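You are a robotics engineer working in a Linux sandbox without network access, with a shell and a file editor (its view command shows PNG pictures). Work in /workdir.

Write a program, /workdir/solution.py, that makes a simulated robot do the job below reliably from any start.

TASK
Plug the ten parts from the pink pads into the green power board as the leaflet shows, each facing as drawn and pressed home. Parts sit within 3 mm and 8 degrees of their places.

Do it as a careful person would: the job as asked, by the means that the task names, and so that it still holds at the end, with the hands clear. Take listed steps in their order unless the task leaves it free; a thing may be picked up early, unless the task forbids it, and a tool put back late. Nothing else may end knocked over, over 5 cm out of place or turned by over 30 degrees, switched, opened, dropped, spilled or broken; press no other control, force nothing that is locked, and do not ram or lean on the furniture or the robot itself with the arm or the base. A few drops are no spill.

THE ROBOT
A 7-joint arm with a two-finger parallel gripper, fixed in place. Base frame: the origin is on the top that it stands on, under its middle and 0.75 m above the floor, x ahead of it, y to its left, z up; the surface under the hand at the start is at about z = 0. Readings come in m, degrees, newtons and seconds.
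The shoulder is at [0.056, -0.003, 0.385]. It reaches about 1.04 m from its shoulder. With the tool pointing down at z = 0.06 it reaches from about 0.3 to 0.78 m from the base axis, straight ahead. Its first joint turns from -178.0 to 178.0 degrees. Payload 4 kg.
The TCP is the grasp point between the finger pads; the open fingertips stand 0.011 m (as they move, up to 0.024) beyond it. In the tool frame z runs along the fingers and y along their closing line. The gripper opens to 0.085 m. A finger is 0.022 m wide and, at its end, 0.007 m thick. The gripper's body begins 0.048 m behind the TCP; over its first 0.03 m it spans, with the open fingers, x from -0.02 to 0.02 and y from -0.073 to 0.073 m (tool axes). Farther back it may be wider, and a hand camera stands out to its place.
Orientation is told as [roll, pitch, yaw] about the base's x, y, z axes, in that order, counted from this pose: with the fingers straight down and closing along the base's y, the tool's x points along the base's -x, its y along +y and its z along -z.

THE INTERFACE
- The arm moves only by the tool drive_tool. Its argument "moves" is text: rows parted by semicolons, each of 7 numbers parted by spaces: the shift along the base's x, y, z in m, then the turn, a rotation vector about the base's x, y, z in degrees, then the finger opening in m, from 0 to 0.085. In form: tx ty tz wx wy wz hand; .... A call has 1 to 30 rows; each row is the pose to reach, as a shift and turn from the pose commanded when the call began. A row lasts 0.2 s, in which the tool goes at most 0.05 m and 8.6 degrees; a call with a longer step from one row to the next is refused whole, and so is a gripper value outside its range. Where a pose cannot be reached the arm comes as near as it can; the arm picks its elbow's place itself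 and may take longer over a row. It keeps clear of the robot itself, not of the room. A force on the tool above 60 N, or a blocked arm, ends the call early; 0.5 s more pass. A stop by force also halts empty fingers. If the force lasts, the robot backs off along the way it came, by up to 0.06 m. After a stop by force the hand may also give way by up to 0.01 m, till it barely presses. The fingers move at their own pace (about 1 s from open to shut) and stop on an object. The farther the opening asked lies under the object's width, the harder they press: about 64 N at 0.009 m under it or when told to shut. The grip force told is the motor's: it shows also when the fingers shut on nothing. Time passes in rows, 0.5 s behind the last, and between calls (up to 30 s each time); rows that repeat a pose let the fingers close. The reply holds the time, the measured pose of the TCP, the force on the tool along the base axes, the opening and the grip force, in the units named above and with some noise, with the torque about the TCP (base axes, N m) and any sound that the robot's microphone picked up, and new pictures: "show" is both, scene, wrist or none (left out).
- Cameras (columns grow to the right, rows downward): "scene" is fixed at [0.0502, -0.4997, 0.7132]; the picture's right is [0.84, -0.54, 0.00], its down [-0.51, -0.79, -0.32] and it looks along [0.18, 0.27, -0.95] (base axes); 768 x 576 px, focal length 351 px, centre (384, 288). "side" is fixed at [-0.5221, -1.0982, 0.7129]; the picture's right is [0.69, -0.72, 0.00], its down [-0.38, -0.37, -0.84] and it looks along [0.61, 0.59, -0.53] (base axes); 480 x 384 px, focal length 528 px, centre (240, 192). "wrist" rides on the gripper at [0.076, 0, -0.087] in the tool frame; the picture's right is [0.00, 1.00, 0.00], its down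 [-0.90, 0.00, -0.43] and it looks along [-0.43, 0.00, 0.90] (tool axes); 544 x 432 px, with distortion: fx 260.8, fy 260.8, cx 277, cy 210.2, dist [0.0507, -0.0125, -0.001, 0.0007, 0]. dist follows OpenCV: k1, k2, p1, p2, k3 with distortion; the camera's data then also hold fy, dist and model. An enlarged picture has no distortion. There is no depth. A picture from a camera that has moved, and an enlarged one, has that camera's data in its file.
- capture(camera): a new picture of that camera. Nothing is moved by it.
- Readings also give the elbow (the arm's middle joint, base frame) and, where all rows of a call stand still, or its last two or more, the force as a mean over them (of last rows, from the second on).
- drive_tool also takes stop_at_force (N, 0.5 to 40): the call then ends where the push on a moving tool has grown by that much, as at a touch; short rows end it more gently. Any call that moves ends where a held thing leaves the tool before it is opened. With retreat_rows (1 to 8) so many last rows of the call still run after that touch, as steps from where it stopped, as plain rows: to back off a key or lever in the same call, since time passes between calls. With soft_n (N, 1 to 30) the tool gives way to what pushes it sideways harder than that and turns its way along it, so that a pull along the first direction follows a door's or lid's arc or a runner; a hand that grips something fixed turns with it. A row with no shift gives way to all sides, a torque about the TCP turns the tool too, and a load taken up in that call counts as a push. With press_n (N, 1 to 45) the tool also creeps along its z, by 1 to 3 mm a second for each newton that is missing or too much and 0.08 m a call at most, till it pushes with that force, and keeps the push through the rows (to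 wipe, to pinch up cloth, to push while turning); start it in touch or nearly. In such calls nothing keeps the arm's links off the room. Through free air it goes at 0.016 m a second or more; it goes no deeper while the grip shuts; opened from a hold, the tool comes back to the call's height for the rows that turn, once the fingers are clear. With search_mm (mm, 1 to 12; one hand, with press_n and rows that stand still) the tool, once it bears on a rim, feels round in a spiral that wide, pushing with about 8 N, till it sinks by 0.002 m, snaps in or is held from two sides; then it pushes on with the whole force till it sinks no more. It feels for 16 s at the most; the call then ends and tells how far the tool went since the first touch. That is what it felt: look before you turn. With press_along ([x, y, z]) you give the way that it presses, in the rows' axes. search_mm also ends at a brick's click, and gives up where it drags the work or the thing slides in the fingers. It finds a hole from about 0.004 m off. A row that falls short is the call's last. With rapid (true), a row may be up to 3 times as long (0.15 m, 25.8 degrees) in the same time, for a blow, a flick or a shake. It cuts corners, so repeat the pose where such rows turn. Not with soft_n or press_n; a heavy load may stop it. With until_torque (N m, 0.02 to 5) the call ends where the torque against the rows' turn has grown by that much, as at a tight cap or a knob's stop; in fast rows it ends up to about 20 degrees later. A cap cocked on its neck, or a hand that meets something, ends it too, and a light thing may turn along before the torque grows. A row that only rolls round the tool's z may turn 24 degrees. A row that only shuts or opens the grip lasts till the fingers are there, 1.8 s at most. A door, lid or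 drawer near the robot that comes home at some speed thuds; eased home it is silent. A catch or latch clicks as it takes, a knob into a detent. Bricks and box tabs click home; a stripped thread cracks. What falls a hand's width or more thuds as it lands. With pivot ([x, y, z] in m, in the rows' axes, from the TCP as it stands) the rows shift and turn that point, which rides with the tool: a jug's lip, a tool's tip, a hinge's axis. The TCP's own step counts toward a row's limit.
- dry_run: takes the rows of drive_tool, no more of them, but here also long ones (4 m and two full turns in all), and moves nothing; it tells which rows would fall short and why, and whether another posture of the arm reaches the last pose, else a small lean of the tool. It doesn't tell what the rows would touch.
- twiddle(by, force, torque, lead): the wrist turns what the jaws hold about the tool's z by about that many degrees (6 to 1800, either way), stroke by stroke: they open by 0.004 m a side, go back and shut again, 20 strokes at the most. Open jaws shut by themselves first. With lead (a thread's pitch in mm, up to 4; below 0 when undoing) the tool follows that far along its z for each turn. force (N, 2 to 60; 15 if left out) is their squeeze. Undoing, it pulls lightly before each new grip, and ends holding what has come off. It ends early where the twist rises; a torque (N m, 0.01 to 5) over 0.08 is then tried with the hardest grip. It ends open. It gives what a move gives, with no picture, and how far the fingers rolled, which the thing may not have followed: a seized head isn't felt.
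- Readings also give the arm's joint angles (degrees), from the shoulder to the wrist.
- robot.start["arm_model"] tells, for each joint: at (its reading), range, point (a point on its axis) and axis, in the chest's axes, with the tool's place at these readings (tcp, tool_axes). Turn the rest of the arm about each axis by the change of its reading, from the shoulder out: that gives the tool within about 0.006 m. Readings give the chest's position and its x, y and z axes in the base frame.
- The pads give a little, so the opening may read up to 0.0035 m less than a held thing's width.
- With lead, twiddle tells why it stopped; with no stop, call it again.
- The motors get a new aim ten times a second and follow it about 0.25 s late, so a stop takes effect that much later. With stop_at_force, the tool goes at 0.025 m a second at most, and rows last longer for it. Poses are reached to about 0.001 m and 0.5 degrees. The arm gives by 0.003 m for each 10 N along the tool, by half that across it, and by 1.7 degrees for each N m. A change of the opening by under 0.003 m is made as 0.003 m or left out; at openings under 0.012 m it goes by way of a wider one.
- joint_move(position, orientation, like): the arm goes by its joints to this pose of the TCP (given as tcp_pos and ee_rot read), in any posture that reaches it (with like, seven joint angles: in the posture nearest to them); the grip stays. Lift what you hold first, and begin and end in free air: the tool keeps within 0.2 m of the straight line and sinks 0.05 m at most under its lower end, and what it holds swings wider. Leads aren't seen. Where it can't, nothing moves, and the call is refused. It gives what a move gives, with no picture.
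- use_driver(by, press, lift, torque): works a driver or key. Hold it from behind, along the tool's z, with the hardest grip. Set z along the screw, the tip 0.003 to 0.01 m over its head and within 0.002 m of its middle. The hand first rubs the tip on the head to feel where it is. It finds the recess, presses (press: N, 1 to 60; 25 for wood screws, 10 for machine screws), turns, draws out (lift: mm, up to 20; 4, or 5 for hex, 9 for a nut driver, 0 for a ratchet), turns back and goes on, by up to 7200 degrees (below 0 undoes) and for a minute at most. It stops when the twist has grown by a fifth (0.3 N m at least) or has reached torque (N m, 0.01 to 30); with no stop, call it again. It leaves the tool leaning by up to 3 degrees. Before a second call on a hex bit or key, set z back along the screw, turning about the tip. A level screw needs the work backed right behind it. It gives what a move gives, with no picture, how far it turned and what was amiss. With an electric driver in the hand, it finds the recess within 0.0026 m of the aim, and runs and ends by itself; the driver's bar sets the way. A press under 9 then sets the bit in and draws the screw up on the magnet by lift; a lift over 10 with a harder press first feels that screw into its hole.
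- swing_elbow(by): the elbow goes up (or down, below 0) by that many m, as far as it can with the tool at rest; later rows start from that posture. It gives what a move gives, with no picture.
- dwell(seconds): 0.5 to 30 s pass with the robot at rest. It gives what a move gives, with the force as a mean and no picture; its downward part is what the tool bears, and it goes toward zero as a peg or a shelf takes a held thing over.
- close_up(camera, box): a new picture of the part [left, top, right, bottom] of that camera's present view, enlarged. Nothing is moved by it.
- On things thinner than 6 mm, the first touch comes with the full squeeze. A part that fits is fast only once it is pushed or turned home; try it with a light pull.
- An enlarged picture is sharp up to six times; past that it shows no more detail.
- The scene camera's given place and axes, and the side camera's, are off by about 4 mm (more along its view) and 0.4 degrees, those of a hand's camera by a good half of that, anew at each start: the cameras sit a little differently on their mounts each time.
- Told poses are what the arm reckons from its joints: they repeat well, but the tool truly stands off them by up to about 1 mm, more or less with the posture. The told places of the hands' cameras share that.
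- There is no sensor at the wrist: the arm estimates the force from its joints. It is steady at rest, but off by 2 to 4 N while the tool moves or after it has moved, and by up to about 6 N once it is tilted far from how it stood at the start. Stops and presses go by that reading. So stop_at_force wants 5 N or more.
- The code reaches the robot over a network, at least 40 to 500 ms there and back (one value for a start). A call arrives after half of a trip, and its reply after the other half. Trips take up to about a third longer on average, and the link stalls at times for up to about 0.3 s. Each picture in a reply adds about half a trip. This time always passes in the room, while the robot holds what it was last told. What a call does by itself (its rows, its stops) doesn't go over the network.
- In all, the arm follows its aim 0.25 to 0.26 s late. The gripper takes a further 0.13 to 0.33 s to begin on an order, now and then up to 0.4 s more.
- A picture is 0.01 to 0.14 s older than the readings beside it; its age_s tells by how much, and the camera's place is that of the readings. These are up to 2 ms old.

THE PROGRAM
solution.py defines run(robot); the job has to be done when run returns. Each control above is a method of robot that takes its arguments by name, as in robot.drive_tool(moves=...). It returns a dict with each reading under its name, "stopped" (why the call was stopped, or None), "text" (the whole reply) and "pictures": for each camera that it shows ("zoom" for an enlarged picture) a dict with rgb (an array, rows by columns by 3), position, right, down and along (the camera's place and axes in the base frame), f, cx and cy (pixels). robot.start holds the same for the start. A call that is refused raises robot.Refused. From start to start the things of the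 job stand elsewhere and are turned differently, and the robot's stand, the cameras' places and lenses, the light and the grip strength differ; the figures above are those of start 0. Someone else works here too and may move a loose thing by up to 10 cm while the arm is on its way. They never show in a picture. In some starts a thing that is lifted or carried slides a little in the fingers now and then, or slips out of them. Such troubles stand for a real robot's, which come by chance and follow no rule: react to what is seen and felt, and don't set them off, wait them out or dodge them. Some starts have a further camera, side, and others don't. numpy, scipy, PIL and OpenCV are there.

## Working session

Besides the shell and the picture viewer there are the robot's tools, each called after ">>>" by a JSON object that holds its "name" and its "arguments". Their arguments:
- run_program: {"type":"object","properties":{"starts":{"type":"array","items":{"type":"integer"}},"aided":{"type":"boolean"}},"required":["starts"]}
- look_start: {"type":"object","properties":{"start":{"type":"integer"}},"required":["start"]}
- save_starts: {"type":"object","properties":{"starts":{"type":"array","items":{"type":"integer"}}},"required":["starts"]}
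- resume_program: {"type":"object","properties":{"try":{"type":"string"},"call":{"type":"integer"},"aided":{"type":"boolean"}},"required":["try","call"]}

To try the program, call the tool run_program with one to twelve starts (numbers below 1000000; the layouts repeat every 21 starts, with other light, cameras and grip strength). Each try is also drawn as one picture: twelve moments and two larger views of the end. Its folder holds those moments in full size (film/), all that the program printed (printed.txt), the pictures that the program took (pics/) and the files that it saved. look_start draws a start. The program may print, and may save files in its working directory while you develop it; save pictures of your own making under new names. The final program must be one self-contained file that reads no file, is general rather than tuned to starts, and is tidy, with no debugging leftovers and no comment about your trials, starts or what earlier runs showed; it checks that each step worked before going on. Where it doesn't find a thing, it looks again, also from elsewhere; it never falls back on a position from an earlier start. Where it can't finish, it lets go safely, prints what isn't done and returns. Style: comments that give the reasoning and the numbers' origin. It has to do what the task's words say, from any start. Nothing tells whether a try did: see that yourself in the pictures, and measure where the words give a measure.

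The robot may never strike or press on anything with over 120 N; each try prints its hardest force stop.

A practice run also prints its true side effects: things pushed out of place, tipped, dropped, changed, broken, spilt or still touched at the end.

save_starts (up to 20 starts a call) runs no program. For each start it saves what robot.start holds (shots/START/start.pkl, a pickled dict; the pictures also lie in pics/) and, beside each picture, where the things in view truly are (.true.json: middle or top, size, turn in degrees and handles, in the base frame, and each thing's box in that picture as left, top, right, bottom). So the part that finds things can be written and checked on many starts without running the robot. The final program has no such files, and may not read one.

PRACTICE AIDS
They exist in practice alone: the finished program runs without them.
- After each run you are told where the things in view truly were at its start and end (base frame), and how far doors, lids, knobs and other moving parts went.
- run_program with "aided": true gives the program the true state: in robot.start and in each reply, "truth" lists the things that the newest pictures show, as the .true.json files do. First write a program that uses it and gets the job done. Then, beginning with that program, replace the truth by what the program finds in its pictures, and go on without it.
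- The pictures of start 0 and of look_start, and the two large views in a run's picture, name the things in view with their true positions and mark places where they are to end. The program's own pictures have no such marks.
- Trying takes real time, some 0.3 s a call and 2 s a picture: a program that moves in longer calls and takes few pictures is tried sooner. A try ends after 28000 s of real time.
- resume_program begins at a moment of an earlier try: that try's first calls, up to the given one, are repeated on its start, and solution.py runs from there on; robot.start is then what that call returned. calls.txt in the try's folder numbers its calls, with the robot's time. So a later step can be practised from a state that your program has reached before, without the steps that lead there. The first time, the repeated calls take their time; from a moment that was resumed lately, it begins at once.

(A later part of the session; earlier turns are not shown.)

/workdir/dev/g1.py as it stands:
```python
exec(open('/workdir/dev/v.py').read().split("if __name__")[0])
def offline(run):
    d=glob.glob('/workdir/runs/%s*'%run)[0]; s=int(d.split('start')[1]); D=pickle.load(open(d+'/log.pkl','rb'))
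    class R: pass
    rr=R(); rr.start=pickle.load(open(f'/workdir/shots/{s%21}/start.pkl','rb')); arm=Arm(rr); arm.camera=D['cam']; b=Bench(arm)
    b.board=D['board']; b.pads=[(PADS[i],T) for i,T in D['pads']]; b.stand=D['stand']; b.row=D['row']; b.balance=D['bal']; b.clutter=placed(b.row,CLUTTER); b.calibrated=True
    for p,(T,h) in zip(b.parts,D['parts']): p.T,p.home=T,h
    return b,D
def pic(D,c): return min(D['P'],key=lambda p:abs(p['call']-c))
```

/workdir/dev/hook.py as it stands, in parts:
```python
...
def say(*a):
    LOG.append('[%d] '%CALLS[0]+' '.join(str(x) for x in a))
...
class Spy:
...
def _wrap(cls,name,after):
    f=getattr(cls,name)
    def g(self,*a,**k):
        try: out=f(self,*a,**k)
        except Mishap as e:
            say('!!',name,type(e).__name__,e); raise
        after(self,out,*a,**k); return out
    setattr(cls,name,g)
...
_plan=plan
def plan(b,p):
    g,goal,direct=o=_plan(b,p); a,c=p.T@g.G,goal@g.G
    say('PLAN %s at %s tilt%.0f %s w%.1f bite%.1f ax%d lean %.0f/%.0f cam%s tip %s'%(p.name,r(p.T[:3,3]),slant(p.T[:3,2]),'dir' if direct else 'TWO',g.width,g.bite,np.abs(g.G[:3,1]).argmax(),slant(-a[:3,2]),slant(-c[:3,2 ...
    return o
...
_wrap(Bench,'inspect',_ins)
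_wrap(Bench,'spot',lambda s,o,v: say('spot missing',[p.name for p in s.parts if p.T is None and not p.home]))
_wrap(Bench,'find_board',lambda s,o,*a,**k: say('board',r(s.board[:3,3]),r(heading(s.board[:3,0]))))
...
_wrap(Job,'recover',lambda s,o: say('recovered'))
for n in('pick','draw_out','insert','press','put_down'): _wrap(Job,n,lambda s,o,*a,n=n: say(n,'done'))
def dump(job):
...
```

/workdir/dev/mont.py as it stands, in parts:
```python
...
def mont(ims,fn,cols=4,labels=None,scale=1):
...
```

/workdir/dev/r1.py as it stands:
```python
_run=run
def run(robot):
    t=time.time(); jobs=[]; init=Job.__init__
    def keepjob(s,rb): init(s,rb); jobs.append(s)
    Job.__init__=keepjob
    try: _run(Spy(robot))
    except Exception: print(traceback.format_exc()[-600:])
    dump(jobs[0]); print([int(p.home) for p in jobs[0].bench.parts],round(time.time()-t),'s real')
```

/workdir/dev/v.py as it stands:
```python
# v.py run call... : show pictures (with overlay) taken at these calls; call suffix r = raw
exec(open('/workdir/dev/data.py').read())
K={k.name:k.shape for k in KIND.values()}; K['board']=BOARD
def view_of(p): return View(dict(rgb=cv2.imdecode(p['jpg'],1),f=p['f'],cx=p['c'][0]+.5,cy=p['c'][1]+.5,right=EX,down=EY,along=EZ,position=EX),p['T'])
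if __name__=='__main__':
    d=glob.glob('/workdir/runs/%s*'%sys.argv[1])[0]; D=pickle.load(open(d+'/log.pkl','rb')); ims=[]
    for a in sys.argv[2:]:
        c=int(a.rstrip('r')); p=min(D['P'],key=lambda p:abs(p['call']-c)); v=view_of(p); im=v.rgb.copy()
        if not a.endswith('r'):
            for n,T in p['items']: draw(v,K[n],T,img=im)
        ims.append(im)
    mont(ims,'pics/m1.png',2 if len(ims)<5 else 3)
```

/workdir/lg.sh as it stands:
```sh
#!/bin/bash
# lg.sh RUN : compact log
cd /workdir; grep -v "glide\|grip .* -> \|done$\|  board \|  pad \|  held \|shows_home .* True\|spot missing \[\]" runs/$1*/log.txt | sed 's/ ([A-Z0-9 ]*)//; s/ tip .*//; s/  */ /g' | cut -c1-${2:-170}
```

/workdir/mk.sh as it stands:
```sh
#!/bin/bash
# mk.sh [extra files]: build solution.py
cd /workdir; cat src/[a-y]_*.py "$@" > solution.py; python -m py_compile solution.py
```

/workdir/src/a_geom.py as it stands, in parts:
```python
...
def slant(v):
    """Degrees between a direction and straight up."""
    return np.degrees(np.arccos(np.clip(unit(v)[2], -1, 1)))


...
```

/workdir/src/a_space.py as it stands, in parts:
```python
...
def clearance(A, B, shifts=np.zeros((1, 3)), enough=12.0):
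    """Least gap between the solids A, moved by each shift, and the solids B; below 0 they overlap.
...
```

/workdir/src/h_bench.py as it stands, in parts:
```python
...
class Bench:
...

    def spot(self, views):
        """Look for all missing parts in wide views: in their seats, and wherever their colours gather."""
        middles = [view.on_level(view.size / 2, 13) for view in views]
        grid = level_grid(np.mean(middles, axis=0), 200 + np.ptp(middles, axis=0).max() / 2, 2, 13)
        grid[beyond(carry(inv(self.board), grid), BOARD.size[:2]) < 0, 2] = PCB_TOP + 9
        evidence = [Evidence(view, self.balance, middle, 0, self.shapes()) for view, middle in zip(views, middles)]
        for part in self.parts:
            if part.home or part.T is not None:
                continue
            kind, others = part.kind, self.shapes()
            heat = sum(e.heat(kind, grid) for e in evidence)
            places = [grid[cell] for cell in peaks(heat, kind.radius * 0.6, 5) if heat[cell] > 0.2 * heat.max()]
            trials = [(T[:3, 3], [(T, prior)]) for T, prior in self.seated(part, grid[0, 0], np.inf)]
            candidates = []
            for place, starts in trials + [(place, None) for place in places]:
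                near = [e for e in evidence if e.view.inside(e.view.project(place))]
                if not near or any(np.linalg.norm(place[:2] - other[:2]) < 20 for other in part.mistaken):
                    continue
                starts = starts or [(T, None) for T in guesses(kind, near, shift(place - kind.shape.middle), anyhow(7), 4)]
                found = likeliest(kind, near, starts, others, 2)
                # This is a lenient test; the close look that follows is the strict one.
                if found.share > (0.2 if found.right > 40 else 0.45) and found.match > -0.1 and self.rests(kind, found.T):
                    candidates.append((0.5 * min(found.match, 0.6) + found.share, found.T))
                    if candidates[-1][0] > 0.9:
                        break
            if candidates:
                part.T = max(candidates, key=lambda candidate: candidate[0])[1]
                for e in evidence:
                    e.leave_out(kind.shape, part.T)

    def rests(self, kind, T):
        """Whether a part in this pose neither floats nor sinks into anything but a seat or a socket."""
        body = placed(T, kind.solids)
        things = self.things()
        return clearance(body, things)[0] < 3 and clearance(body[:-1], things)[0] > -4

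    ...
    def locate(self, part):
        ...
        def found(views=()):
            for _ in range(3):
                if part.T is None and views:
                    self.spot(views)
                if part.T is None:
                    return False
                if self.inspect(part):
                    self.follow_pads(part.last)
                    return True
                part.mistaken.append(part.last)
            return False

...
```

View /workdir/pics/m1.png

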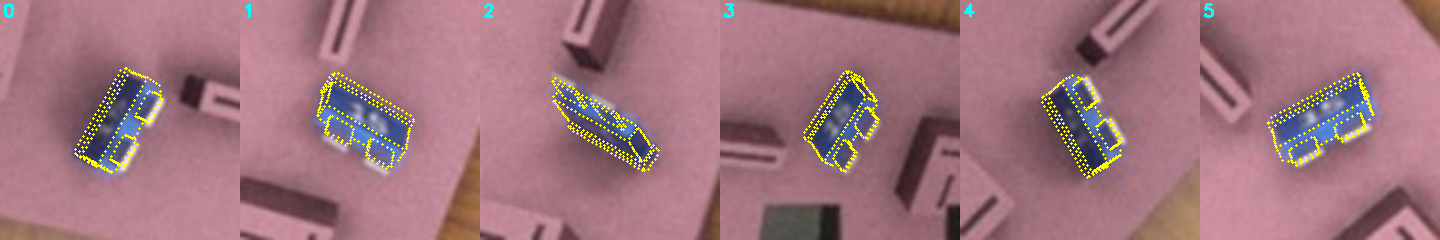

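```bash
cd /workdir && python - <<'E'
s=open('src/h_bench.py').read()
s=s.replace('''    def spot(self, views):
        """Look for all missing parts in wide views: in their seats, and wherever their colours gather."""''','''    def spot(self, views, wanted=None):
        """Look for all missing parts in wide views: in their seats, and wherever their colours gather."""''')
s=s.replace('''                # This is a lenient test; the close look that follows is the strict one.
                if found.share > (0.2 if found.right > 40 else 0.45) and found.match > -0.1 and self.rests(kind, found.T):
''','''                # This is a lenient test, the more so for the part that gets the strict close look next.
                share, match = (0.3, -0.4) if part is wanted else (0.45, -0.1)
                if found.share > (0.2 if found.right > 40 else share) and found.match > match and self.rests(kind, found.T):
''')
s=s.replace("self.spot(views)\n                if part.T is None:","self.spot(views, part)\n                if part.T is None:")
s=s.replace("return clearance(body, things)[0] < 3 and","return clearance(body, things)[0] < 4 and")
open('src/h_bench.py','w').write(s)
s=open('dev/hook.py').read()
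s=s.replace("lambda s,o,v: say('spot missing'","lambda s,o,v,w=None: say('spot missing'")
s=s.replace("""for n in('pick','draw_out'""","""_wrap(Job,'comes_free',lambda s,o,*a: o or say('STUCK'))
for n in('pick','draw_out'""")
s=s.replace("""    g,goal,direct=o=_plan(b,p); a,c=p.T@g.G,goal@g.G
""","""    g,goal,direct=o=_plan(b,p); a,c=p.T@g.G,goal@g.G
""").replace("'dir' if direct else 'TWO',g.width","'dir' if direct else 'TWO>%.0f'%slant(goal[:3,2]),g.width")
open('dev/hook.py','w').write(s)
E
cat > /tmp/t3.py <<'E'
exec(open('/workdir/dev/g1.py').read())
b,D=offline('038_start1')
for p in b.parts[7:]: p.home=False; p.T=None
for p in b.parts[8:]: p.home=True
w=b.parts[7]; w.last=np.zeros(3)
C=[p['call'] for p in D['P'] if 565<p['call']<638]
print(C)
for cs in ((569,572),(579,582),(589,592),(584,587),(597,600),(611,614),(617,620),(623,626),(628,631),(634,637)):
    V=[view_of(pic(D,c)) for c in cs]; w.T=None; t=time.time(); b.spot(V,w)
    print(cs,None if w.T is None else (w.T[:3,3].round(),round(slant(w.T[:3,2]))),round(time.time()-t))
E
python /tmp/t3.py
```

```text
[567, 569, 572, 574, 577, 579, 582, 584, 587, 589, 592, 595, 600, 602, 605, 607, 609, 611, 614, 617, 620, 623, 626, 628, 631, 634, 637]
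(569, 572) (array([ 465., -374.,   17.]), 178) 1
(579, 582) (array([ 463., -373.,   19.]), 176) 1
(589, 592) None 0
(584, 587) None 1
(597, 600) None 1
(611, 614) (array([ 463., -374.,    8.]), 9) 0
(617, 620) None 1
(623, 626) None 0
(628, 631) None 0
(634, 637) None 0
```

```bash
cd /workdir && ./mk.sh dev/hook.py dev/r1.py
```

```text
(no output)
```

>>> {"name": "run_program", "arguments": {"starts": [105,112,121,123]}}

```text
start 105: the program ran to its end; ended at 2713 s after 1700 calls; force stops 0; side effects: none; picture: runs/039_start105/film.png
truly, at the start (base frame, m): power board middle [0.026, -0.425, 0.016], turned -94.0 degrees; controller module middle [0.083, -0.174, 0.018], turned -93.0 degrees; display module middle [0.075, -0.248, 0.018], turned -3.0 degrees; driver module middle [0.029, -0.162, 0.022], turned -3.0 degrees; driver module middle [0.019, -0.245, 0.022], turned -93.0 degrees; radio module middle [-0.028, -0.201, 0.03], turned -93.0 degrees; relay middle [0.04, -0.597, 0.025], turned -4.0 degrees; relay middle [0.091, -0.685, 0.025], turned -4.0 degrees; red blade fuse middle [0.037, -0.681, 0.02], turned -94.0 degrees; blue blade fuse middle [0.125, -0.659, 0.008], turned 47.0 degrees; terminal plug middle [0.027, -0.63, 0.013], turned -9.0 degrees; relay pad middle [0.044, -0.64, 0.009], turned -94.0 degrees; lamp circuit board middle [0.225, -0.42, 0.011], turned -99.0 degrees; pliers middle [0.208, -0.583, 0.008], turned -73.0 degrees; solder reel middle [0.215, -0.325, 0.011], turned -90.0 degrees; module pad middle [0.029, -0.204, 0.011], turned -93.0 degrees
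truly, at the end (base frame, m): 
truly, parts that move: caster ball turns from 0 (shut) to 360 (open) degrees: 0 at the start, 0 to 0 on the way, 0 at the end; rover switch turns from -10 (shut) to 10 (open) degrees: -10 at the start, -10 to -10 on the way, -10 at the end
the part slipped out of the fingers; looking again
the blue fuse (15 A) is nowhere in sight
the fingers find no room at the red fuse (10 A); looking again
the fingers find no room at the red fuse (10 A); looking again
the fingers find no room at the red fuse (10 A); looking again
the red fuse (10 A) is nowhere in sight
no place to look from; looking again
no place to look from; looking again
no place to look from; looking again
no place to look from; looking again
no place to look from; looking again
no place to look from; looking again
no place to look from; looking again
no place to look from; looking again
the red fuse (10 A) is nowhere in sight
no place to look from; looking again
no place to look from; looking again
no place to look from; looking again
no place to look from; looking again
no place to look from; looking again
no place to look from; looking again
no place to look from; looking again
no place to look from; looking again
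the red fuse (10 A) is nowhere in sight
Not plugged in: blue fuse (15 A), red fuse (10 A)
[1, 1, 1, 1, 1, 1, 1, 0, 0, 1] 3583 s real

start 112: the program ran to its end; ended at 5498 s after 2842 calls; force stops 0; side effects: none; picture: runs/039_start112/film.png
truly, at the start (base frame, m): power board middle [0.337, -0.287, 0.016], turned -48.0 degrees; controller module middle [0.197, -0.06, 0.018], turned -45.0 degrees; display module middle [0.25, -0.143, 0.015], turned -138.0 degrees; driver module middle [0.153, -0.092, 0.022], turned 45.0 degrees; driver module middle [0.284, -0.111, 0.014], turned 46.0 degrees; radio module middle [0.144, -0.16, 0.03], turned -45.0 degrees; relay middle [0.534, -0.341, 0.011], turned 94.0 degrees; relay middle [0.553, -0.418, 0.025], turned 45.0 degrees; red blade fuse middle [0.515, -0.457, 0.02], turned -45.0 degrees; blue blade fuse middle [0.612, -0.427, 0.002], turned -57.0 degrees; terminal plug middle [0.424, -0.455, 0.013], turned 164.0 degrees; pin header offcut middle [0.38, -0.13, 0.001], turned -65.0 degrees; lamp circuit board middle [0.456, -0.138, 0.011], turned -54.0 degrees; relay pad middle [0.488, -0.424, 0.009], turned -45.0 degrees; pliers middle [0.559, -0.265, 0.008], turned -28.0 degrees; solder reel middle [0.382, -0.078, 0.011], turned -45.0 degrees
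truly, at the end (base frame, m): power board middle [0.337, -0.287, 0.016], turned -48.0 degrees; controller module middle [0.317, -0.221, 0.032], turned -48.0 degrees; display module middle [0.275, -0.261, 0.032], turned -48.0 degrees; driver module middle [0.342, -0.313, 0.032], turned 127.0 degrees; driver module middle [0.311, -0.301, 0.035], turned -47.0 degrees; radio module middle [0.392, -0.284, 0.044], turned -48.0 degrees; relay middle [0.362, -0.311, 0.039], turned -48.0 degrees; relay middle [0.331, -0.34, 0.039], turned -48.0 degrees; red blade fuse middle [0.421, -0.317, 0.034], turned 133.0 degrees; blue blade fuse middle [0.612, -0.427, 0.002], turned -57.0 degrees; terminal plug middle [0.361, -0.372, 0.035], turned -48.0 degrees; lamp circuit board middle [0.456, -0.138, 0.011], turned -54.0 degrees; pliers middle [0.559, -0.265, 0.008], turned -28.0 degrees; relay pad middle [0.488, -0.424, 0.009], turned -45.0 degrees; solder reel middle [0.382, -0.078, 0.011], turned -45.0 degrees; module pad middle [0.185, -0.12, 0.011], turned -44.0 degrees
truly, parts that move: rover switch turns from -10 (shut) to 10 (open) degrees: -10 at the start, -10 to -10 on the way, -10 at the end; brass wool slides from 0 (shut) to 12 (open) mm: -0 at the start, -0 to -0 on the way, -0 at the end; fume extractor switch turns from -10 (shut) to 10 (open) degrees: -10 at the start, -10 to -10 on the way, -10 at the end; right drive wheel turns from 0 (shut) to 360 (open) degrees: 0 at the start, 0 to 0 on the way, 0 at the end
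 fingers find no room at the blue fuse (15 A); looking again
the fingers find no room at the blue fuse (15 A); looking again
the fingers find no room at the driver (DRIVE A); looking again
the fingers find no room at the driver (DRIVE A); looking again
the fingers find no room at the driver (DRIVE A); looking again
the fingers find no room at the driver (DRIVE A); looking again
the fingers find no room at the driver (DRIVE A); looking again
the fingers find no room at the driver (DRIVE A); looking again
the fingers find no room at the driver (DRIVE A); looking again
the fingers find no room at the driver (DRIVE A); looking again
the fingers find no room at the driver (DRIVE B); looking again
the fingers find no room at the driver (DRIVE B); looking again
the fingers find no room at the driver (DRIVE B); looking again
the fingers find no room at the driver (DRIVE B); looking again
the fingers find no room at the driver (DRIVE B); looking again
the fingers find no room at the driver (DRIVE B); looking again
the fingers find no room at the driver (DRIVE B); looking again
the fingers find no room at the driver (DRIVE B); looking again
the fingers find no room at the blue fuse (15 A); looking again
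the fingers find no room at the blue fuse (15 A); looking again
the fingers find no room at the blue fuse (15 A); looking again
the fingers find no room at the blue fuse (15 A); looking again
the fingers find no room at the blue fuse (15 A); looking again
the fingers find no room at the blue fuse (15 A); looking again
the fingers find no room at the blue fuse (15 A); looking again
the fingers find no room at the blue fuse (15 A); looking again
the fingers find no room at the driver (DRIVE A); looking again
the fingers find no room at the driver (DRIVE A); looking again
the fingers find no room at the driver (DRIVE A); looking again
the driver (DRIVE A) is nowhere in sight
the fingers find no room at the blue fuse (15 A); looking again
the fingers find no room at the blue fuse (15 A); looking again
the fingers find no room at the blue fuse (15 A); looking again
the fingers find no room at the blue fuse (15 A); looking again
the fingers find no room at the blue fuse (15 A); looking again
the fingers find no room at the blue fuse (15 A); looking again
the fingers find no room at the blue fuse (15 A); looking again
the fingers find no room at the blue fuse (15 A); looking again
Not plugged in: driver (DRIVE A), blue fuse (15 A)
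[1, 1, 0, 1, 1, 1, 1, 0, 1, 1] 7140 s real

start 121: the program ran to its end; ended at 1583 s after 1077 calls; force stops 0; side effects: none; picture: runs/039_start121/film.png
truly, at the start (base frame, m): power board middle [0.032, -0.463, 0.016], turned -7.0 degrees; controller module middle [0.072, -0.202, 0.018], turned -86.0 degrees; display module middle [0.073, -0.277, 0.018], turned 4.0 degrees; driver module middle [0.018, -0.196, 0.022], turned 4.0 degrees; driver module middle [0.017, -0.281, 0.022], turned -86.0 degrees; radio module middle [-0.034, -0.242, 0.03], turned -86.0 degrees; relay middle [0.086, -0.733, 0.011], turned 115.0 degrees; relay middle [0.095, -0.687, 0.025], turned 0.0 degrees; red blade fuse middle [0.041, -0.687, 0.02], turned -90.0 degrees; blue blade fuse middle [0.13, -0.647, 0.006], turned -2.0 degrees; terminal plug middle [0.019, -0.634, 0.013], turned 27.0 degrees; fume extractor switch middle [0.52, -0.495, 0.149], turned to -10.0 degrees (shut -10.0, open 10.0); extractor rotor middle [0.513, -0.45, 0.074], turned to 0.0 degrees (shut 0.0, open 360.0); soldering iron middle [0.404, -0.31, 0.036], turned 0.0 degrees; brass wool middle [0.33, -0.39, 0.022], slid to -0.0 (shut 0.0, open 0.012); fume extractor middle [0.52, -0.45, 0.073], turned -90.0 degrees
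truly, at the end (base frame, m): power board middle [0.032, -0.465, 0.016], turned -7.0 degrees; controller module middle [-0.026, -0.427, 0.032], turned -7.0 degrees; display module middle [-0.033, -0.485, 0.032], turned -7.0 degrees; driver module middle [0.02, -0.491, 0.035], turned -7.0 degrees; driver module middle [0.028, -0.432, 0.035], turned -7.0 degrees; radio module middle [0.071, -0.427, 0.044], turned -7.0 degrees; relay middle [0.061, -0.509, 0.039], turned -8.0 degrees; relay middle [0.066, -0.467, 0.039], turned -7.0 degrees; red blade fuse middle [0.115, -0.433, 0.034], turned 173.0 degrees; blue blade fuse middle [0.11, -0.471, 0.034], turned 173.0 degrees; terminal plug middle [0.104, -0.515, 0.035], turned -7.0 degrees; module pad middle [0.022, -0.238, 0.011], turned -86.0 degrees; pin header offcut middle [0.176, -0.361, 0.001], turned -110.0 degrees; lamp circuit board middle [0.225, -0.42, 0.011], turned -99.0 degrees; solder reel middle [0.215, -0.325, 0.011], turned -90.0 degrees; relay pad middle [0.045, -0.645, 0.009], turned -90.0 degrees
truly, parts that move: fume extractor switch turns from -10 (shut) to 10 (open) degrees: -10 at the start, -10 to -10 on the way, -10 at the end; extractor rotor turns from 0 (shut) to 360 (open) degrees: 0 at the start, 0 to 0 on the way, 0 at the end; brass wool slides from 0 (shut) to 12 (open) mm: -0 at the start, -0 to -0 on the way, -0 at the end; rover switch turns from -10 (shut) to 10 (open) degrees: -10 at the start, -10 to -10 on the way, -10 at the end
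no place to look from; looking again
the pins of the blue fuse (15 A) do not find the socket; looking again
All ten parts are plugged in.
[1, 1, 1, 1, 1, 1, 1, 1, 1, 1] 2458 s real

start 123: the program ran to its end; ended at 1599 s after 1020 calls; force stops 0; side effects: pb fuse blue on the floor; picture: runs/039_start123/film.png
truly, at the start (base frame, m): power board middle [0.032, -0.408, 0.016], turned -177.0 degrees; controller module middle [0.1, -0.19, 0.018], turned -92.0 degrees; display module middle [0.093, -0.265, 0.018], turned -2.0 degrees; driver module middle [0.046, -0.179, 0.022], turned -2.0 degrees; driver module middle [0.037, -0.263, 0.022], turned -92.0 degrees; radio module middle [-0.01, -0.219, 0.03], turned -92.0 degrees; relay middle [0.07, -0.557, 0.009], turned -179.0 degrees; relay middle [0.112, -0.686, 0.025], turned -2.0 degrees; red blade fuse middle [0.058, -0.684, 0.02], turned -92.0 degrees; blue blade fuse middle [0.003, -0.673, 0.008], turned -50.0 degrees; terminal plug middle [0.009, -0.707, 0.013], turned 169.0 degrees; relay pad middle [0.064, -0.642, 0.009], turned -92.0 degrees; module pad middle [0.047, -0.221, 0.011], turned -92.0 degrees
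truly, at the end (base frame, m): power board middle [0.032, -0.408, 0.016], turned -177.0 degrees; controller module middle [0.097, -0.435, 0.032], turned -177.0 degrees; display module middle [0.093, -0.377, 0.032], turned -177.0 degrees; driver module middle [0.039, -0.38, 0.035], turned -177.0 degrees; driver module middle [0.042, -0.44, 0.035], turned -176.0 degrees; radio module middle [0.001, -0.453, 0.044], turned -177.0 degrees; relay middle [-0.001, -0.412, 0.039], turned -177.0 degrees; relay middle [-0.004, -0.37, 0.039], turned -177.0 degrees; red blade fuse middle [-0.043, -0.455, 0.034], turned 3.0 degrees; blue blade fuse middle [-0.515, 0.184, -0.748], turned 87.0 degrees; terminal plug middle [-0.048, -0.373, 0.035], turned -176.0 degrees; lamp circuit board middle [0.225, -0.42, 0.011], turned -99.0 degrees; solder reel middle [0.215, -0.325, 0.011], turned -90.0 degrees; pliers middle [0.208, -0.583, 0.008], turned -73.0 degrees; relay pad middle [0.064, -0.642, 0.009], turned -92.0 degrees; module pad middle [0.047, -0.221, 0.011], turned -92.0 degrees
truly, parts that move: brass wool slides from 0 (shut) to 12 (open) mm: -0 at the start, -0 to -0 on the way, -0 at the end; rover switch turns from -10 (shut) to 10 (open) degrees: -10 at the start, -10 to -10 on the way, -10 at the end; caster ball turns from 0 (shut) to 360 (open) degrees: 0 at the start, 0 to 0 on the way, 0 at the end
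the fingers find no room at the blue fuse (15 A); looking again
the fingers find no room at the blue fuse (15 A); looking again
the fingers find no room at the blue fuse (15 A); looking again
the fingers find no room at the blue fuse (15 A); looking again
the fingers find no room at the blue fuse (15 A); looking again
the fingers find no room at the blue fuse (15 A); looking again
the fingers find no room at the blue fuse (15 A); looking again
the fingers find no room at the blue fuse (15 A); looking again
the blue fuse (15 A) is nowhere in sight
the blue fuse (15 A) is nowhere in sight
Not plugged in: blue fuse (15 A)
[1, 1, 1, 1, 1, 1, 1, 0, 1, 1] 2052 s real
```

```bash
cd /workdir && ./lg.sh 039_start105 150 | grep -v "spot missing\|board \[" | sed -n '1,48p' | grep -v "inspect .* True.*" | cut -c1-170; echo; ./lg.sh 039_start105 150 | grep -n "fuse\|!!" | sed -n '1,40p' | cut -c1-130
```

```text
[39] PLAN controller at [82.3,-174.4,17.5] tilt0 TWO>0 w18.0 bite3.0 ax1 lean 15/15 camup
[49] STUCK
[52] STUCK
[55] STUCK
[58] STUCK
[80] PLAN controller at [-3.8,-589.3,11.8] tilt0 dir w45.7 bite6.0 ax0 lean 0/0 camdn
[112] PUSH controller (-0.3,0.0)5.9@1 5.0@5 3.6@8 2.6@11 (0.5,0.1)0.2@11 SNAP
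[123] PLAN display at [75.2,-247.6,17.0] tilt1 dir w34.0 bite6.2 ax0 lean 11/10 camup
[151] PUSH display (0.4,0.0)6.5@3 5.6@6 5.3@12 5.2@17 5.2@23 no 23
[163] PUSH display (0.2,0.2)6.9@4 6.0@8 5.6@13 5.5@18 no 18
[182] PUSH display (0.1,0.8)6.8@4 6.0@8 5.3@12 5.0@17 4.9@23 4.6@28 3.2@31 (0.1,0.5)-0.2@28 SNAP
[193] PLAN driver at [19.0,-245.1,17.5] tilt0 dir w11.4 bite8.9 ax1 lean 5/5 camdn
[231] PUSH driver (0.2,0.2)7.7@6 6.5@9 4.9@11 (1.1,0.2)1.7@9 SNAP
[242] PLAN driver at [29.2,-162.1,17.5] tilt0 dir w11.0 bite6.3 ax0 lean 20/20 camup
[270] PUSH driver (0.3,-0.3)6.1@2 4.8@4 4.4@9 3.0@12 (0.1,-0.3)0.1@11 SNAP
[281] PLAN radio at [-26.3,-200.7,17.2] tilt5 dir w4.6 bite10.7 ax1 lean 7/5 camdn
[297] REFUSED joint_move it found no way there; nothing moved
[316] PUSH radio (0.6,-0.5)5.7@1 4.7@4 3.1@6 2.4@11 (0.0,-0.6)0.0@11 SNAP
[327] PLAN relay at [91.5,-684.9,17.2] tilt0 dir w21.7 bite4.8 ax0 lean 5/5 camdn
[363] PUSH relay (0.0,0.3)7.9@1 6.9@4 6.0@8 5.5@13 5.1@18 3.9@21 3.6@26 (0.0,-0.2)-0.7@21 SNAP
[373] inspect relay False 0.06/0.24 [37.8,-460.2,18.2]
[407] PLAN relay at [40.0,-597.1,16.7] tilt0 dir w15.0 bite11.0 ax1 lean 0/0 camdn
[437] PUSH relay (0.1,-0.3)7.8@1 6.9@4 5.9@8 5.6@13 5.5@19 4.2@22 3.7@26 (0.1,-0.0)-0.3@22 SNAP
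[450] PLAN blue fuse at [123.1,-656.3,8.6] tilt105 TWO>86 w19.1 bite2.9 ax0 lean 26/1 camdn
[477] PLAN blue fuse at [-10.5,-588.5,7.9] tilt87 dir w19.1 bite2.7 ax0 lean 62/25 camdn
[505] PUSH blue fuse (0.8,0.4)6.8@2 6.3@7 5.7@11 5.6@17 5.5@23 5.3@28 5.1@33 no 33
[520] PUSH blue fuse (0.1,0.1)6.9@2 5.8@5 5.3@10 5.4@16 5.2@22 5.0@27 4.9@33 no 33
[541] PUSH blue fuse (0.2,0.5)6.8@2 5.9@6 5.1@10 4.9@15 4.8@21 4.7@26 4.5@32 2.0@32 2.0@37 1.5@42 1.3@48 1.3@54 no 54
[565] PUSH blue fuse (6.3,0.8)5.1@12 4.3@16 3.5@20 3.4@26 3.0@31 2.4@35 1.7@39 1.5@45 0.7@49 no 49
[592] PUSH blue fuse (4.7,-0.3)3.1@7 2.6@12 2.4@18 2.1@23 1.5@27 1.3@33 0.5@37 0.3@42 -0.2@47 -0.4@52 no 52
[604] inspect blue fuse False 0.00/0.48 [22.0,-502.9,25.5]
[635] PLAN blue fuse at [-2.2,-552.2,2.3] tilt87 TWO>86 w19.1 bite3.0 ax0 lean 17/16 camdn
[647] !! draw_out Slipped the part slipped out of the fingers
[647] !! pick Slipped the part slipped out of the fingers
[649] recovered

35:[449] inspect blue fuse True 0.66/0.84 [123.1,-656.3,8.6]
36:[450] PLAN blue fuse at [123.1,-656.3,8.6] tilt105 TWO>86 w19.1 bite2.9 ax0 lean 26/1 camdn
37:[476] inspect blue fuse True 0.68/0.86 [-10.5,-588.5,7.9]
38:[477] PLAN blue fuse at [-10.5,-588.5,7.9] tilt87 dir w19.1 bite2.7 ax0 lean 62/25 camdn
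39:[505] PUSH blue fuse (0.8,0.4)6.8@2 6.3@7 5.7@11 5.6@17 5.5@23 5.3@28 5.1@33 no 33
40:[520] PUSH blue fuse (0.1,0.1)6.9@2 5.8@5 5.3@10 5.4@16 5.2@22 5.0@27 4.9@33 no 33
41:[541] PUSH blue fuse (0.2,0.5)6.8@2 5.9@6 5.1@10 4.9@15 4.8@21 4.7@26 4.5@32 2.0@32 2.0@37 1.5@42 1.3@48 1.3@54 no 54
42:[549] inspect blue fuse True 0.77/0.70 [25.2,-504.3,36.6]
43:[565] PUSH blue fuse (6.3,0.8)5.1@12 4.3@16 3.5@20 3.4@26 3.0@31 2.4@35 1.7@39 1.5@45 0.7@49 no 49
44:[572] inspect blue fuse True 0.81/0.73 [24.8,-504.0,35.3]
45:[592] PUSH blue fuse (4.7,-0.3)3.1@7 2.6@12 2.4@18 2.1@23 1.5@27 1.3@33 0.5@37 0.3@42 -0.2@47 -0.4@52 no 52
46:[604] inspect blue fuse False 0.00/0.48 [22.0,-502.9,25.5]
48:[634] inspect blue fuse True 0.64/0.87 [-2.2,-552.2,2.3]
49:[635] PLAN blue fuse at [-2.2,-552.2,2.3] tilt87 TWO>86 w19.1 bite3.0 ax0 lean 17/16 camdn
50:[647] !! draw_out Slipped the part slipped out of the fingers
51:[647] !! pick Slipped the part slipped out of the fingers
54:[675] spot missing ['blue fuse']
55:[679] spot missing ['blue fuse']
56:[684] spot missing ['blue fuse']
57:[689] spot missing ['blue fuse']
58:[695] spot missing ['blue fuse']
59:[710] inspect blue fuse False -0.11/0.71 [-12.3,-540.5,12.7]
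60:[710] spot missing ['blue fuse']
61:[715] spot missing ['blue fuse']
62:[722] !! inspect Mishap no place to look from
63:[728] !! inspect Mishap no place to look from
64:[733] !! inspect Mishap no place to look from
65:[738] !! inspect Mishap no place to look from
66:[744] inspect red fuse True 0.79/0.72 [37.1,-680.8,16.8]
67:[745] PLAN red fuse at [37.1,-680.8,16.8] tilt0 dir w19.1 bite6.3 ax0 lean 10/10 camup
68:[781] PUSH red fuse (0.1,0.1)7.0@3 5.9@6 5.2@10 5.2@16 5.0@22 4.8@27 4.8@33 no 33
69:[805] PUSH red fuse (-0.0,0.0)6.6@2 5.8@6 5.1@10 4.9@15 4.9@21 4.9@27 3.9@31 3.9@37 3.8@43 2.9@46 1.0@47 -4.0@41 no 41
70:[819] inspect red fuse True 0.00/0.77 [60.3,-502.8,10.2]
73:[842] spot missing ['blue fuse']
74:[858] inspect red fuse True -0.01/0.72 [59.2,-505.4,16.0]
77:[883] spot missing ['blue fuse']
78:[894] inspect red fuse True 0.00/0.86 [62.4,-505.3,10.5]
79:[902] PUSH red fuse (-0.2,0.1)-4.5@-0 no -0
80:[915] inspect red fuse True 0.00/0.71 [64.3,-503.6,10.8]
83:[940] spot missing ['blue fuse']
```

```bash
cd /workdir && for r in 112 121 123; do echo "== $r"; ./lg.sh 039_start$r 150 | grep -v "spot missing\|board \[\|recovered" | awk '!/inspect .* True/ || /fuse/ || /driver/' | grep -v "PLAN.*tilt[0-9] dir" | sed -n '1,30p' | cut -c1-150; done
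```

```text
== 112
[83] PUSH controller (-0.2,-0.3)5.9@1 4.3@3 3.3@7 2.4@10 (0.1,-0.2)-0.4@9 SNAP
[124] PUSH display (0.2,-0.2)6.2@2 5.2@5 4.7@10 2.9@12 (0.1,-0.2)0.1@11 SNAP
[136] inspect driver True 0.73/0.80 [152.8,-91.9,17.3]
[156] !! travel Slipped the part slipped out of the fingers
[156] !! insert Slipped the part slipped out of the fingers
[189] inspect driver True 0.93/0.81 [281.2,-107.4,14.8]
[225] inspect driver True 0.81/0.77 [281.2,-107.3,14.5]
[260] inspect driver True 0.95/0.80 [281.2,-107.5,15.0]
[295] inspect driver True 0.85/0.82 [281.2,-107.6,14.8]
[330] inspect driver True 1.01/0.78 [281.1,-107.4,14.9]
[366] inspect driver True 1.20/0.79 [281.1,-107.6,14.7]
[401] inspect driver True 0.37/0.73 [280.9,-107.8,14.2]
[436] inspect driver True 0.79/0.77 [281.1,-107.5,14.6]
[472] inspect driver True 1.05/0.79 [281.3,-107.7,14.6]
[507] inspect driver True 0.56/0.74 [281.3,-107.5,15.0]
[543] inspect driver True 0.46/0.80 [281.3,-107.8,15.0]
[579] inspect driver True 0.90/0.78 [281.3,-107.6,14.8]
[614] inspect driver True 0.95/0.78 [281.1,-107.5,14.6]
[650] inspect driver True 0.92/0.79 [281.3,-107.4,14.7]
[685] inspect driver True 0.68/0.76 [281.1,-107.7,14.5]
[754] PUSH radio (0.1,-0.8)5.8@1 4.6@4 3.9@8 2.2@10 (0.4,-0.8)-0.7@9 SNAP
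[765] PLAN relay at [526.1,-341.6,12.4] tilt99 TWO>90 w32.0 bite6.1 ax2 lean 10/4 camup
[788] PLAN relay at [511.3,-401.8,14.2] tilt92 dir w21.7 bite7.8 ax0 lean 57/35 camdn
[821] PUSH relay (-0.1,-0.5)7.6@0 6.5@3 6.0@8 5.4@12 4.1@15 3.3@19 (0.1,-0.9)-0.5@16 SNAP
[870] PUSH relay (-0.1,-0.0)7.6@0 6.9@5 5.7@8 5.4@13 5.3@19 5.0@24 3.4@26 3.2@31 2.9@37 (-0.2,-0.7)-1.3@32 SNAP
[882] inspect blue fuse True 0.71/0.85 [614.2,-425.4,1.8]
[921] inspect blue fuse True 0.72/0.87 [614.2,-425.7,2.1]
[963] inspect blue fuse True 0.73/0.86 [614.2,-425.6,2.3]
[1005] inspect blue fuse True 0.73/0.86 [614.1,-425.6,1.9]
[1047] inspect blue fuse True 0.72/0.87 [614.1,-425.5,2.4]
== 121
[36] PLAN controller at [72.6,-202.6,16.9] tilt0 TWO>0 w18.0 bite2.6 ax1 lean 10/10 camdn
[104] PUSH controller (0.0,0.4)6.6@3 5.2@5 4.7@10 3.9@14 2.8@17 (0.1,0.4)-0.6@15 SNAP
[153] PUSH display (-0.0,0.2)6.7@3 5.9@7 5.3@12 5.0@17 4.7@22 4.4@28 3.1@30 2.7@35 (-0.1,0.1)-0.5@33 SNAP
[163] inspect driver True 0.49/0.83 [17.3,-280.6,17.2]
[198] PUSH driver (-0.1,-0.2)6.3@2 5.2@5 4.8@10 3.7@14 3.1@18 (0.4,0.1)-0.1@16 SNAP
[208] inspect driver True 0.63/0.83 [18.2,-196.4,17.3]
[247] PUSH driver (-0.2,-0.1)6.2@2 5.0@5 4.7@10 4.2@15 3.1@18 2.6@23 (0.0,0.0)-0.7@21 SNAP
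[270] REFUSED joint_move it found no way there; nothing moved
[271] REFUSED joint_move it found no way there; nothing moved
[287] PUSH radio (-0.3,0.2)6.0@2 5.0@5 3.5@7 2.5@11 (-0.3,-0.1)0.0@11 SNAP
[340] PUSH relay (0.3,0.1)8.1@1 6.8@4 6.2@9 5.7@13 5.1@18 4.2@22 3.8@27 (-0.2,-0.8)-0.6@22 SNAP
[345] !! inspect Mishap no place to look from
[382] PLAN relay at [78.6,-736.4,9.1] tilt84 TWO>90 w32.0 bite5.4 ax2 lean 43/35 camup
[410] PLAN relay at [74.1,-654.2,16.8] tilt89 dir w15.0 bite10.4 ax1 lean 44/45 camup
[446] PUSH relay (-0.0,0.1)7.7@1 6.7@4 5.8@8 5.5@13 5.0@17 3.9@21 3.5@25 (-0.2,-0.1)-0.6@21 SNAP
[457] inspect blue fuse True 0.75/0.82 [129.9,-643.3,5.0]
[458] PLAN blue fuse at [129.9,-643.3,5.0] tilt87 TWO>86 w18.8 bite3.2 ax2 lean 3/25 camdn
[482] inspect blue fuse True 0.86/0.89 [-34.4,-289.0,8.2]
[483] PLAN blue fuse at [-34.4,-289.0,8.2] tilt87 dir w19.1 bite2.8 ax0 lean 62/25 camdn
[522] PUSH blue fuse (0.3,-0.2)7.0@3 6.0@6 5.5@11 5.2@16 4.9@21 4.7@26 3.0@28 2.5@33 1.6@37 0.6@40 0.1@45 -0.5@49 no 49
[530] inspect blue fuse True 0.61/0.73 [108.0,-469.1,35.0]
[547] PUSH blue fuse (-1.9,-1.8)6.2@8 5.8@13 5.5@18 4.7@22 4.5@28 4.4@34 4.2@39 4.0@45 3.5@49 no 49
[553] inspect blue fuse True 0.77/0.78 [107.8,-469.1,35.0]
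[573] PUSH blue fuse (-1.7,-2.3)6.2@9 5.7@14 5.4@19 4.8@24 4.8@30 4.6@35 4.3@41 4.0@46 3.3@50 no 50
[579] inspect blue fuse True 0.79/0.75 [107.6,-469.0,35.0]
[579] PLAN blue fuse at [107.6,-469.0,35.0] tilt22 dir w5.2 bite7.7 ax1 lean 17/5 camup
[613] PUSH blue fuse (0.2,-0.5)6.1@1 3.6@0 1.4@1 -0.7@2 -3.8@-0 no -0
[635] PUSH blue fuse (-0.1,0.0)5.9@-0 3.7@0 1.1@-0 -1.3@-0 -1.6@5 -2.5@9 -2.5@15 -2.5@21 -2.5@27 -2.5@33 -2.5@39 -2.5@45 -2.9@50 no 50
[661] PUSH blue fuse (-0.8,0.1)5.8@-0 3.6@0 0.9@-1 -1.0@1 -2.4@3 -2.4@9 -2.4@15 -2.4@21 -2.4@27 -2.4@33 -2.4@39 -2.6@45 -2.7@50 no 50
[681] PUSH blue fuse (0.3,0.2)5.9@-0 3.4@-0 1.3@0 -1.2@0 -1.7@5 -1.7@11 -1.7@17 -1.7@23 -1.7@29 -1.7@35 -1.6@41 -1.7@47 -1.8@53 no 53
== 123
[77] PUSH controller (-0.0,0.1)6.0@1 4.8@4 4.3@9 2.9@11 2.5@16 (-0.0,-0.2)-0.7@14 SNAP
[120] PUSH display (-0.0,0.5)6.7@3 5.1@5 4.1@9 3.4@13 (-0.2,0.5)0.1@11 SNAP
[131] inspect driver True 0.68/0.79 [36.7,-262.9,17.5]
[165] PUSH driver (0.3,-0.2)6.5@3 5.2@5 4.6@10 3.1@12 (0.0,0.1)-0.0@10 SNAP
[175] inspect driver True 0.72/0.83 [45.7,-179.1,17.5]
[215] PUSH driver (-0.3,0.1)6.5@3 5.6@7 5.2@11 4.0@14 3.5@19 2.7@23 (-0.3,0.4)-0.2@22 SNAP
[259] PUSH radio (0.3,-0.8)6.1@2 4.6@4 3.1@6 2.4@10 (0.2,-0.7)-0.2@10 SNAP
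[273] PLAN relay at [69.9,-564.3,10.2] tilt97 TWO>90 w21.7 bite9.3 ax0 lean 7/1 camdn
[305] PLAN relay at [91.6,-651.8,13.6] tilt91 dir w21.7 bite6.0 ax0 lean 51/40 camup
[340] PUSH relay (0.1,0.2)8.0@1 6.9@4 6.2@9 5.1@12 4.6@16 (0.0,0.3)0.6@12 SNAP
[388] PUSH relay (0.2,-0.5)7.8@1 7.1@5 6.3@9 5.9@14 5.4@19 4.0@21 3.9@27 3.5@32 (-0.1,-0.4)-0.5@28 SNAP
[400] inspect blue fuse True 0.85/0.87 [4.8,-671.0,8.4]
[432] inspect blue fuse True 0.80/0.87 [5.0,-670.9,8.0]
[464] inspect blue fuse True 0.79/0.87 [5.1,-670.9,8.0]
[494] inspect blue fuse True 0.77/0.87 [4.9,-670.8,8.3]
[524] inspect blue fuse True 0.79/0.87 [5.0,-670.9,8.0]
[554] inspect blue fuse True 0.78/0.87 [4.9,-670.8,8.1]
[586] inspect blue fuse True 0.74/0.87 [5.0,-670.7,8.2]
[618] inspect blue fuse True 0.79/0.87 [5.0,-670.6,7.9]
[648] inspect red fuse True 0.80/0.76 [57.8,-682.9,16.8]
[680] PUSH red fuse (-0.2,-0.1)6.4@1 5.8@6 5.0@10 4.6@15 4.1@20 3.9@25 2.3@27 2.3@33 (-0.1,0.5)-1.1@31 SNAP
[691] PLAN terminal plug at [7.7,-710.6,12.6] tilt90 dir w20.8 bite6.3 ax0 lean 55/35 camdn
[728] PUSH terminal plug (-0.1,-0.1)7.3@2 6.3@6 5.9@11 4.6@13 3.9@17 (0.2,0.0)0.4@15 SNAP
[752] inspect blue fuse True 0.79/0.87 [4.9,-671.1,8.0]
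[753] PLAN blue fuse at [4.9,-671.1,8.0] tilt87 TWO>86 w19.1 bite3.3 ax0 lean 3/4 camdn
[783] inspect blue fuse True 0.72/0.84 [6.8,-593.2,7.7]
[784] PLAN blue fuse at [6.8,-593.2,7.7] tilt86 dir w19.1 bite2.4 ax0 lean 61/25 camdn
[823] PUSH blue fuse (0.0,-0.2)6.6@1 5.8@5 5.4@10 5.1@15 4.8@20 4.1@25 2.7@27 2.2@32 1.3@36 0.3@39 0.3@45 -0.4@49 no 49
[838] inspect blue fuse False -0.25/0.46 [-46.2,-416.0,31.5]
[908] inspect blue fuse False 0.05/0.23 [226.2,-458.1,16.1]
```

```bash
cd /workdir && sed -n '/^\[781\]/,/^\[819\]/p' runs/039_start105/log.txt | grep -v glide | cut -c1-150; python - <<'E'
exec(open('/workdir/dev/g1.py').read())
b,D=offline('039_start105')
print([(p['call'],p['tag']) for p in D['P'] if 780<p['call']<822 or 520<p['call']<606])
ims=[view_of(pic(D,c)).rgb for c in (790,806,812,816,542,547,570,602)]
mont(ims,'pics/m1.png',4,scale=.7)
E
```

```text
[781]   PUSH red fuse (10 A) (0.1,0.1)7.0@3 5.9@6 5.2@10 5.2@16 5.0@22 4.8@27 4.8@33 no 33
[782]   held [0.3,0.2,0.1] [0.0,0.4,0.0] 0.67 grip 18.6 51N
[785]   board [0.1,-0.2,0.3] 0.59
[786]   held [0.3,0.1,0.1] [-0.0,0.3,0.0] 0.69 grip 18.6 52N
[805]   PUSH red fuse (10 A) (-0.0,0.0)6.6@2 5.8@6 5.1@10 4.9@15 4.9@21 4.9@27 3.9@31 3.9@37 3.8@43 2.9@46 1.0@47 -4.0@41 no 41
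[806]   held [0.8,0.4,-5.6] [0.2,-2.4,-0.1] 0.64 grip 18.6 50N
[807]    grip 25.1 -> 25.5 0N F [0.5,-2.5,-0.2]
[809] insert done
[819] inspect red fuse (10 A) True 0.00/0.77 [60.3,-502.8,10.2]
[(521, 'held'), (523, ''), (524, 'board'), (525, 'held'), (542, 'held'), (547, 'insp'), (549, 'insp'), (552, 'board'), (569, 'insp'), (572, 'insp'), (577, 'board'), (596, 'insp'), (599, 'insp'), (602, 'insp'), (604, 'insp'), (782, 'held'), (784, ''), (785, 'board'), (786, 'held'), (806, 'held'), (811, 'insp'), (814, 'insp'), (817, 'insp'), (819, 'insp')]
```

View /workdir/pics/m1.png

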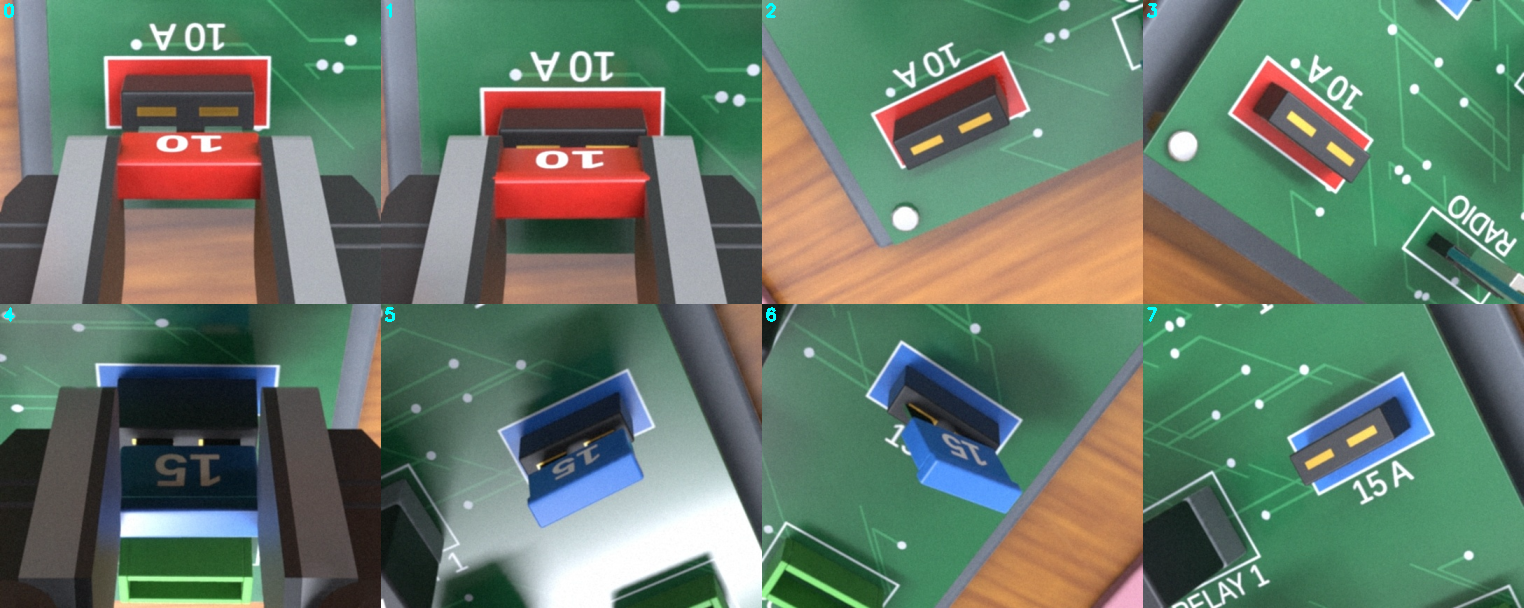

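```bash
cd /workdir && for d in runs/0[23]*start[012]; do [ -f $d/log.txt ] && grep "PUSH" $d/log.txt | grep -i "fuse\|relay\|display" | sed "s/^/$(basename $d | cut -c1-3,10-) /; s/\[[0-9]*\] *PUSH//; s/ ([A-Z0-9 ]*)//" | cut -c1-150; done | sort -k2,2 -s | head -50
```

```text
0302  blue fuse (-0.3,-0.2)6.3@3 5.6@7 4.7@11 4.5@16 4.6@22 2.6@23 (0.3,0.1)-0.5@21 SNAP
0380  blue fuse (0.2,0.4)6.6@2 5.5@5 5.2@10 5.1@15 5.2@21 4.7@26 2.9@27 (0.8,0.7)-0.7@25 SNAP
0302  display (0.7,0.0)6.2@4 5.7@9 5.6@15 5.6@21 no 0
0302  display (0.5,-0.3)6.1@4 5.7@9 5.1@13 4.9@19 4.6@24 no 0
0302  display (0.4,0.5)5.9@3 4.9@7 4.5@12 4.5@18 4.2@23 no 0
0302  display (-0.1,-0.2)6.0@4 5.4@8 4.9@13 4.5@18 3.6@21 3.2@26 2.6@31 (0.4,0.1)-0.7@29 SNAP
0380  display (0.5,-0.1)6.7@3 6.0@7 5.3@12 5.2@17 5.0@23 4.7@28 2.8@29 (0.2,-0.1)-0.3@28 SNAP
0381  display (0.1,-0.2)6.4@2 5.4@6 4.9@11 4.8@16 4.4@21 2.9@24 (-0.0,-0.4)-0.3@22 SNAP
0302  red fuse (0.8,-0.1)6.3@3 5.7@8 5.4@13 5.4@19 5.4@25 no 0
0302  red fuse (0.5,-0.2)6.6@4 5.7@8 5.2@12 5.1@18 5.1@24 no 0
0302  red fuse (0.6,0.8)6.4@3 5.5@7 5.0@12 5.0@18 5.0@24 no 0
0302  red fuse (0.1,-0.3)6.4@3 5.9@8 5.1@12 5.0@18 4.9@23 no 0
0302  red fuse (-0.9,0.1)7.0@5 6.2@9 5.7@13 5.3@18 5.1@24 3.9@27 3.4@32 3.4@38 (0.9,-0.1)-0.7@33 SNAP
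0380  red fuse (0.3,-0.0)6.4@1 5.7@5 5.1@10 4.9@15 4.7@21 4.3@26 4.0@31 (0.1,-0.2)-0.9@25 SNAP
0381  red fuse (0.4,0.1)6.7@2 5.7@6 5.4@11 5.4@17 5.4@23 4.4@26 4.5@32 2.7@34 2.6@40 (0.4,-0.2)-1.6@35 SNAP
0302  relay (-0.0,-0.1)7.7@2 6.3@5 6.2@10 5.6@15 4.6@18 4.2@23 3.6@28 (0.1,-0.2)-0.6@23 SNAP
0302  relay (0.2,-0.4)7.0@1 6.0@4 4.8@7 4.8@13 4.4@18 4.0@23 2.9@26 2.5@31 (0.0,-1.0)-1.7@27 SNAP
0380  relay (-0.1,-0.2)7.8@1 7.2@5 6.5@9 6.2@15 5.8@20 5.5@25 4.3@28 4.1@33 3.8@39 (0.2,-0.4)-0.4@34 SNAP
0380  relay (-0.1,-0.1)7.5@0 6.8@4 5.8@8 5.5@13 5.2@18 4.9@23 3.6@26 3.4@32 3.0@37 (-0.1,-0.2)-1.2@32 SNAP
0381  relay (-0.3,-0.5)8.2@2 6.9@4 6.4@9 6.0@14 5.7@19 4.4@22 3.7@26 (-0.2,-0.7)-0.4@22 SNAP
0381  relay (0.1,-0.7)7.5@-0 6.4@3 5.4@7 4.9@11 3.6@14 3.1@19 (-0.3,-0.8)-1.1@14 SNAP
```

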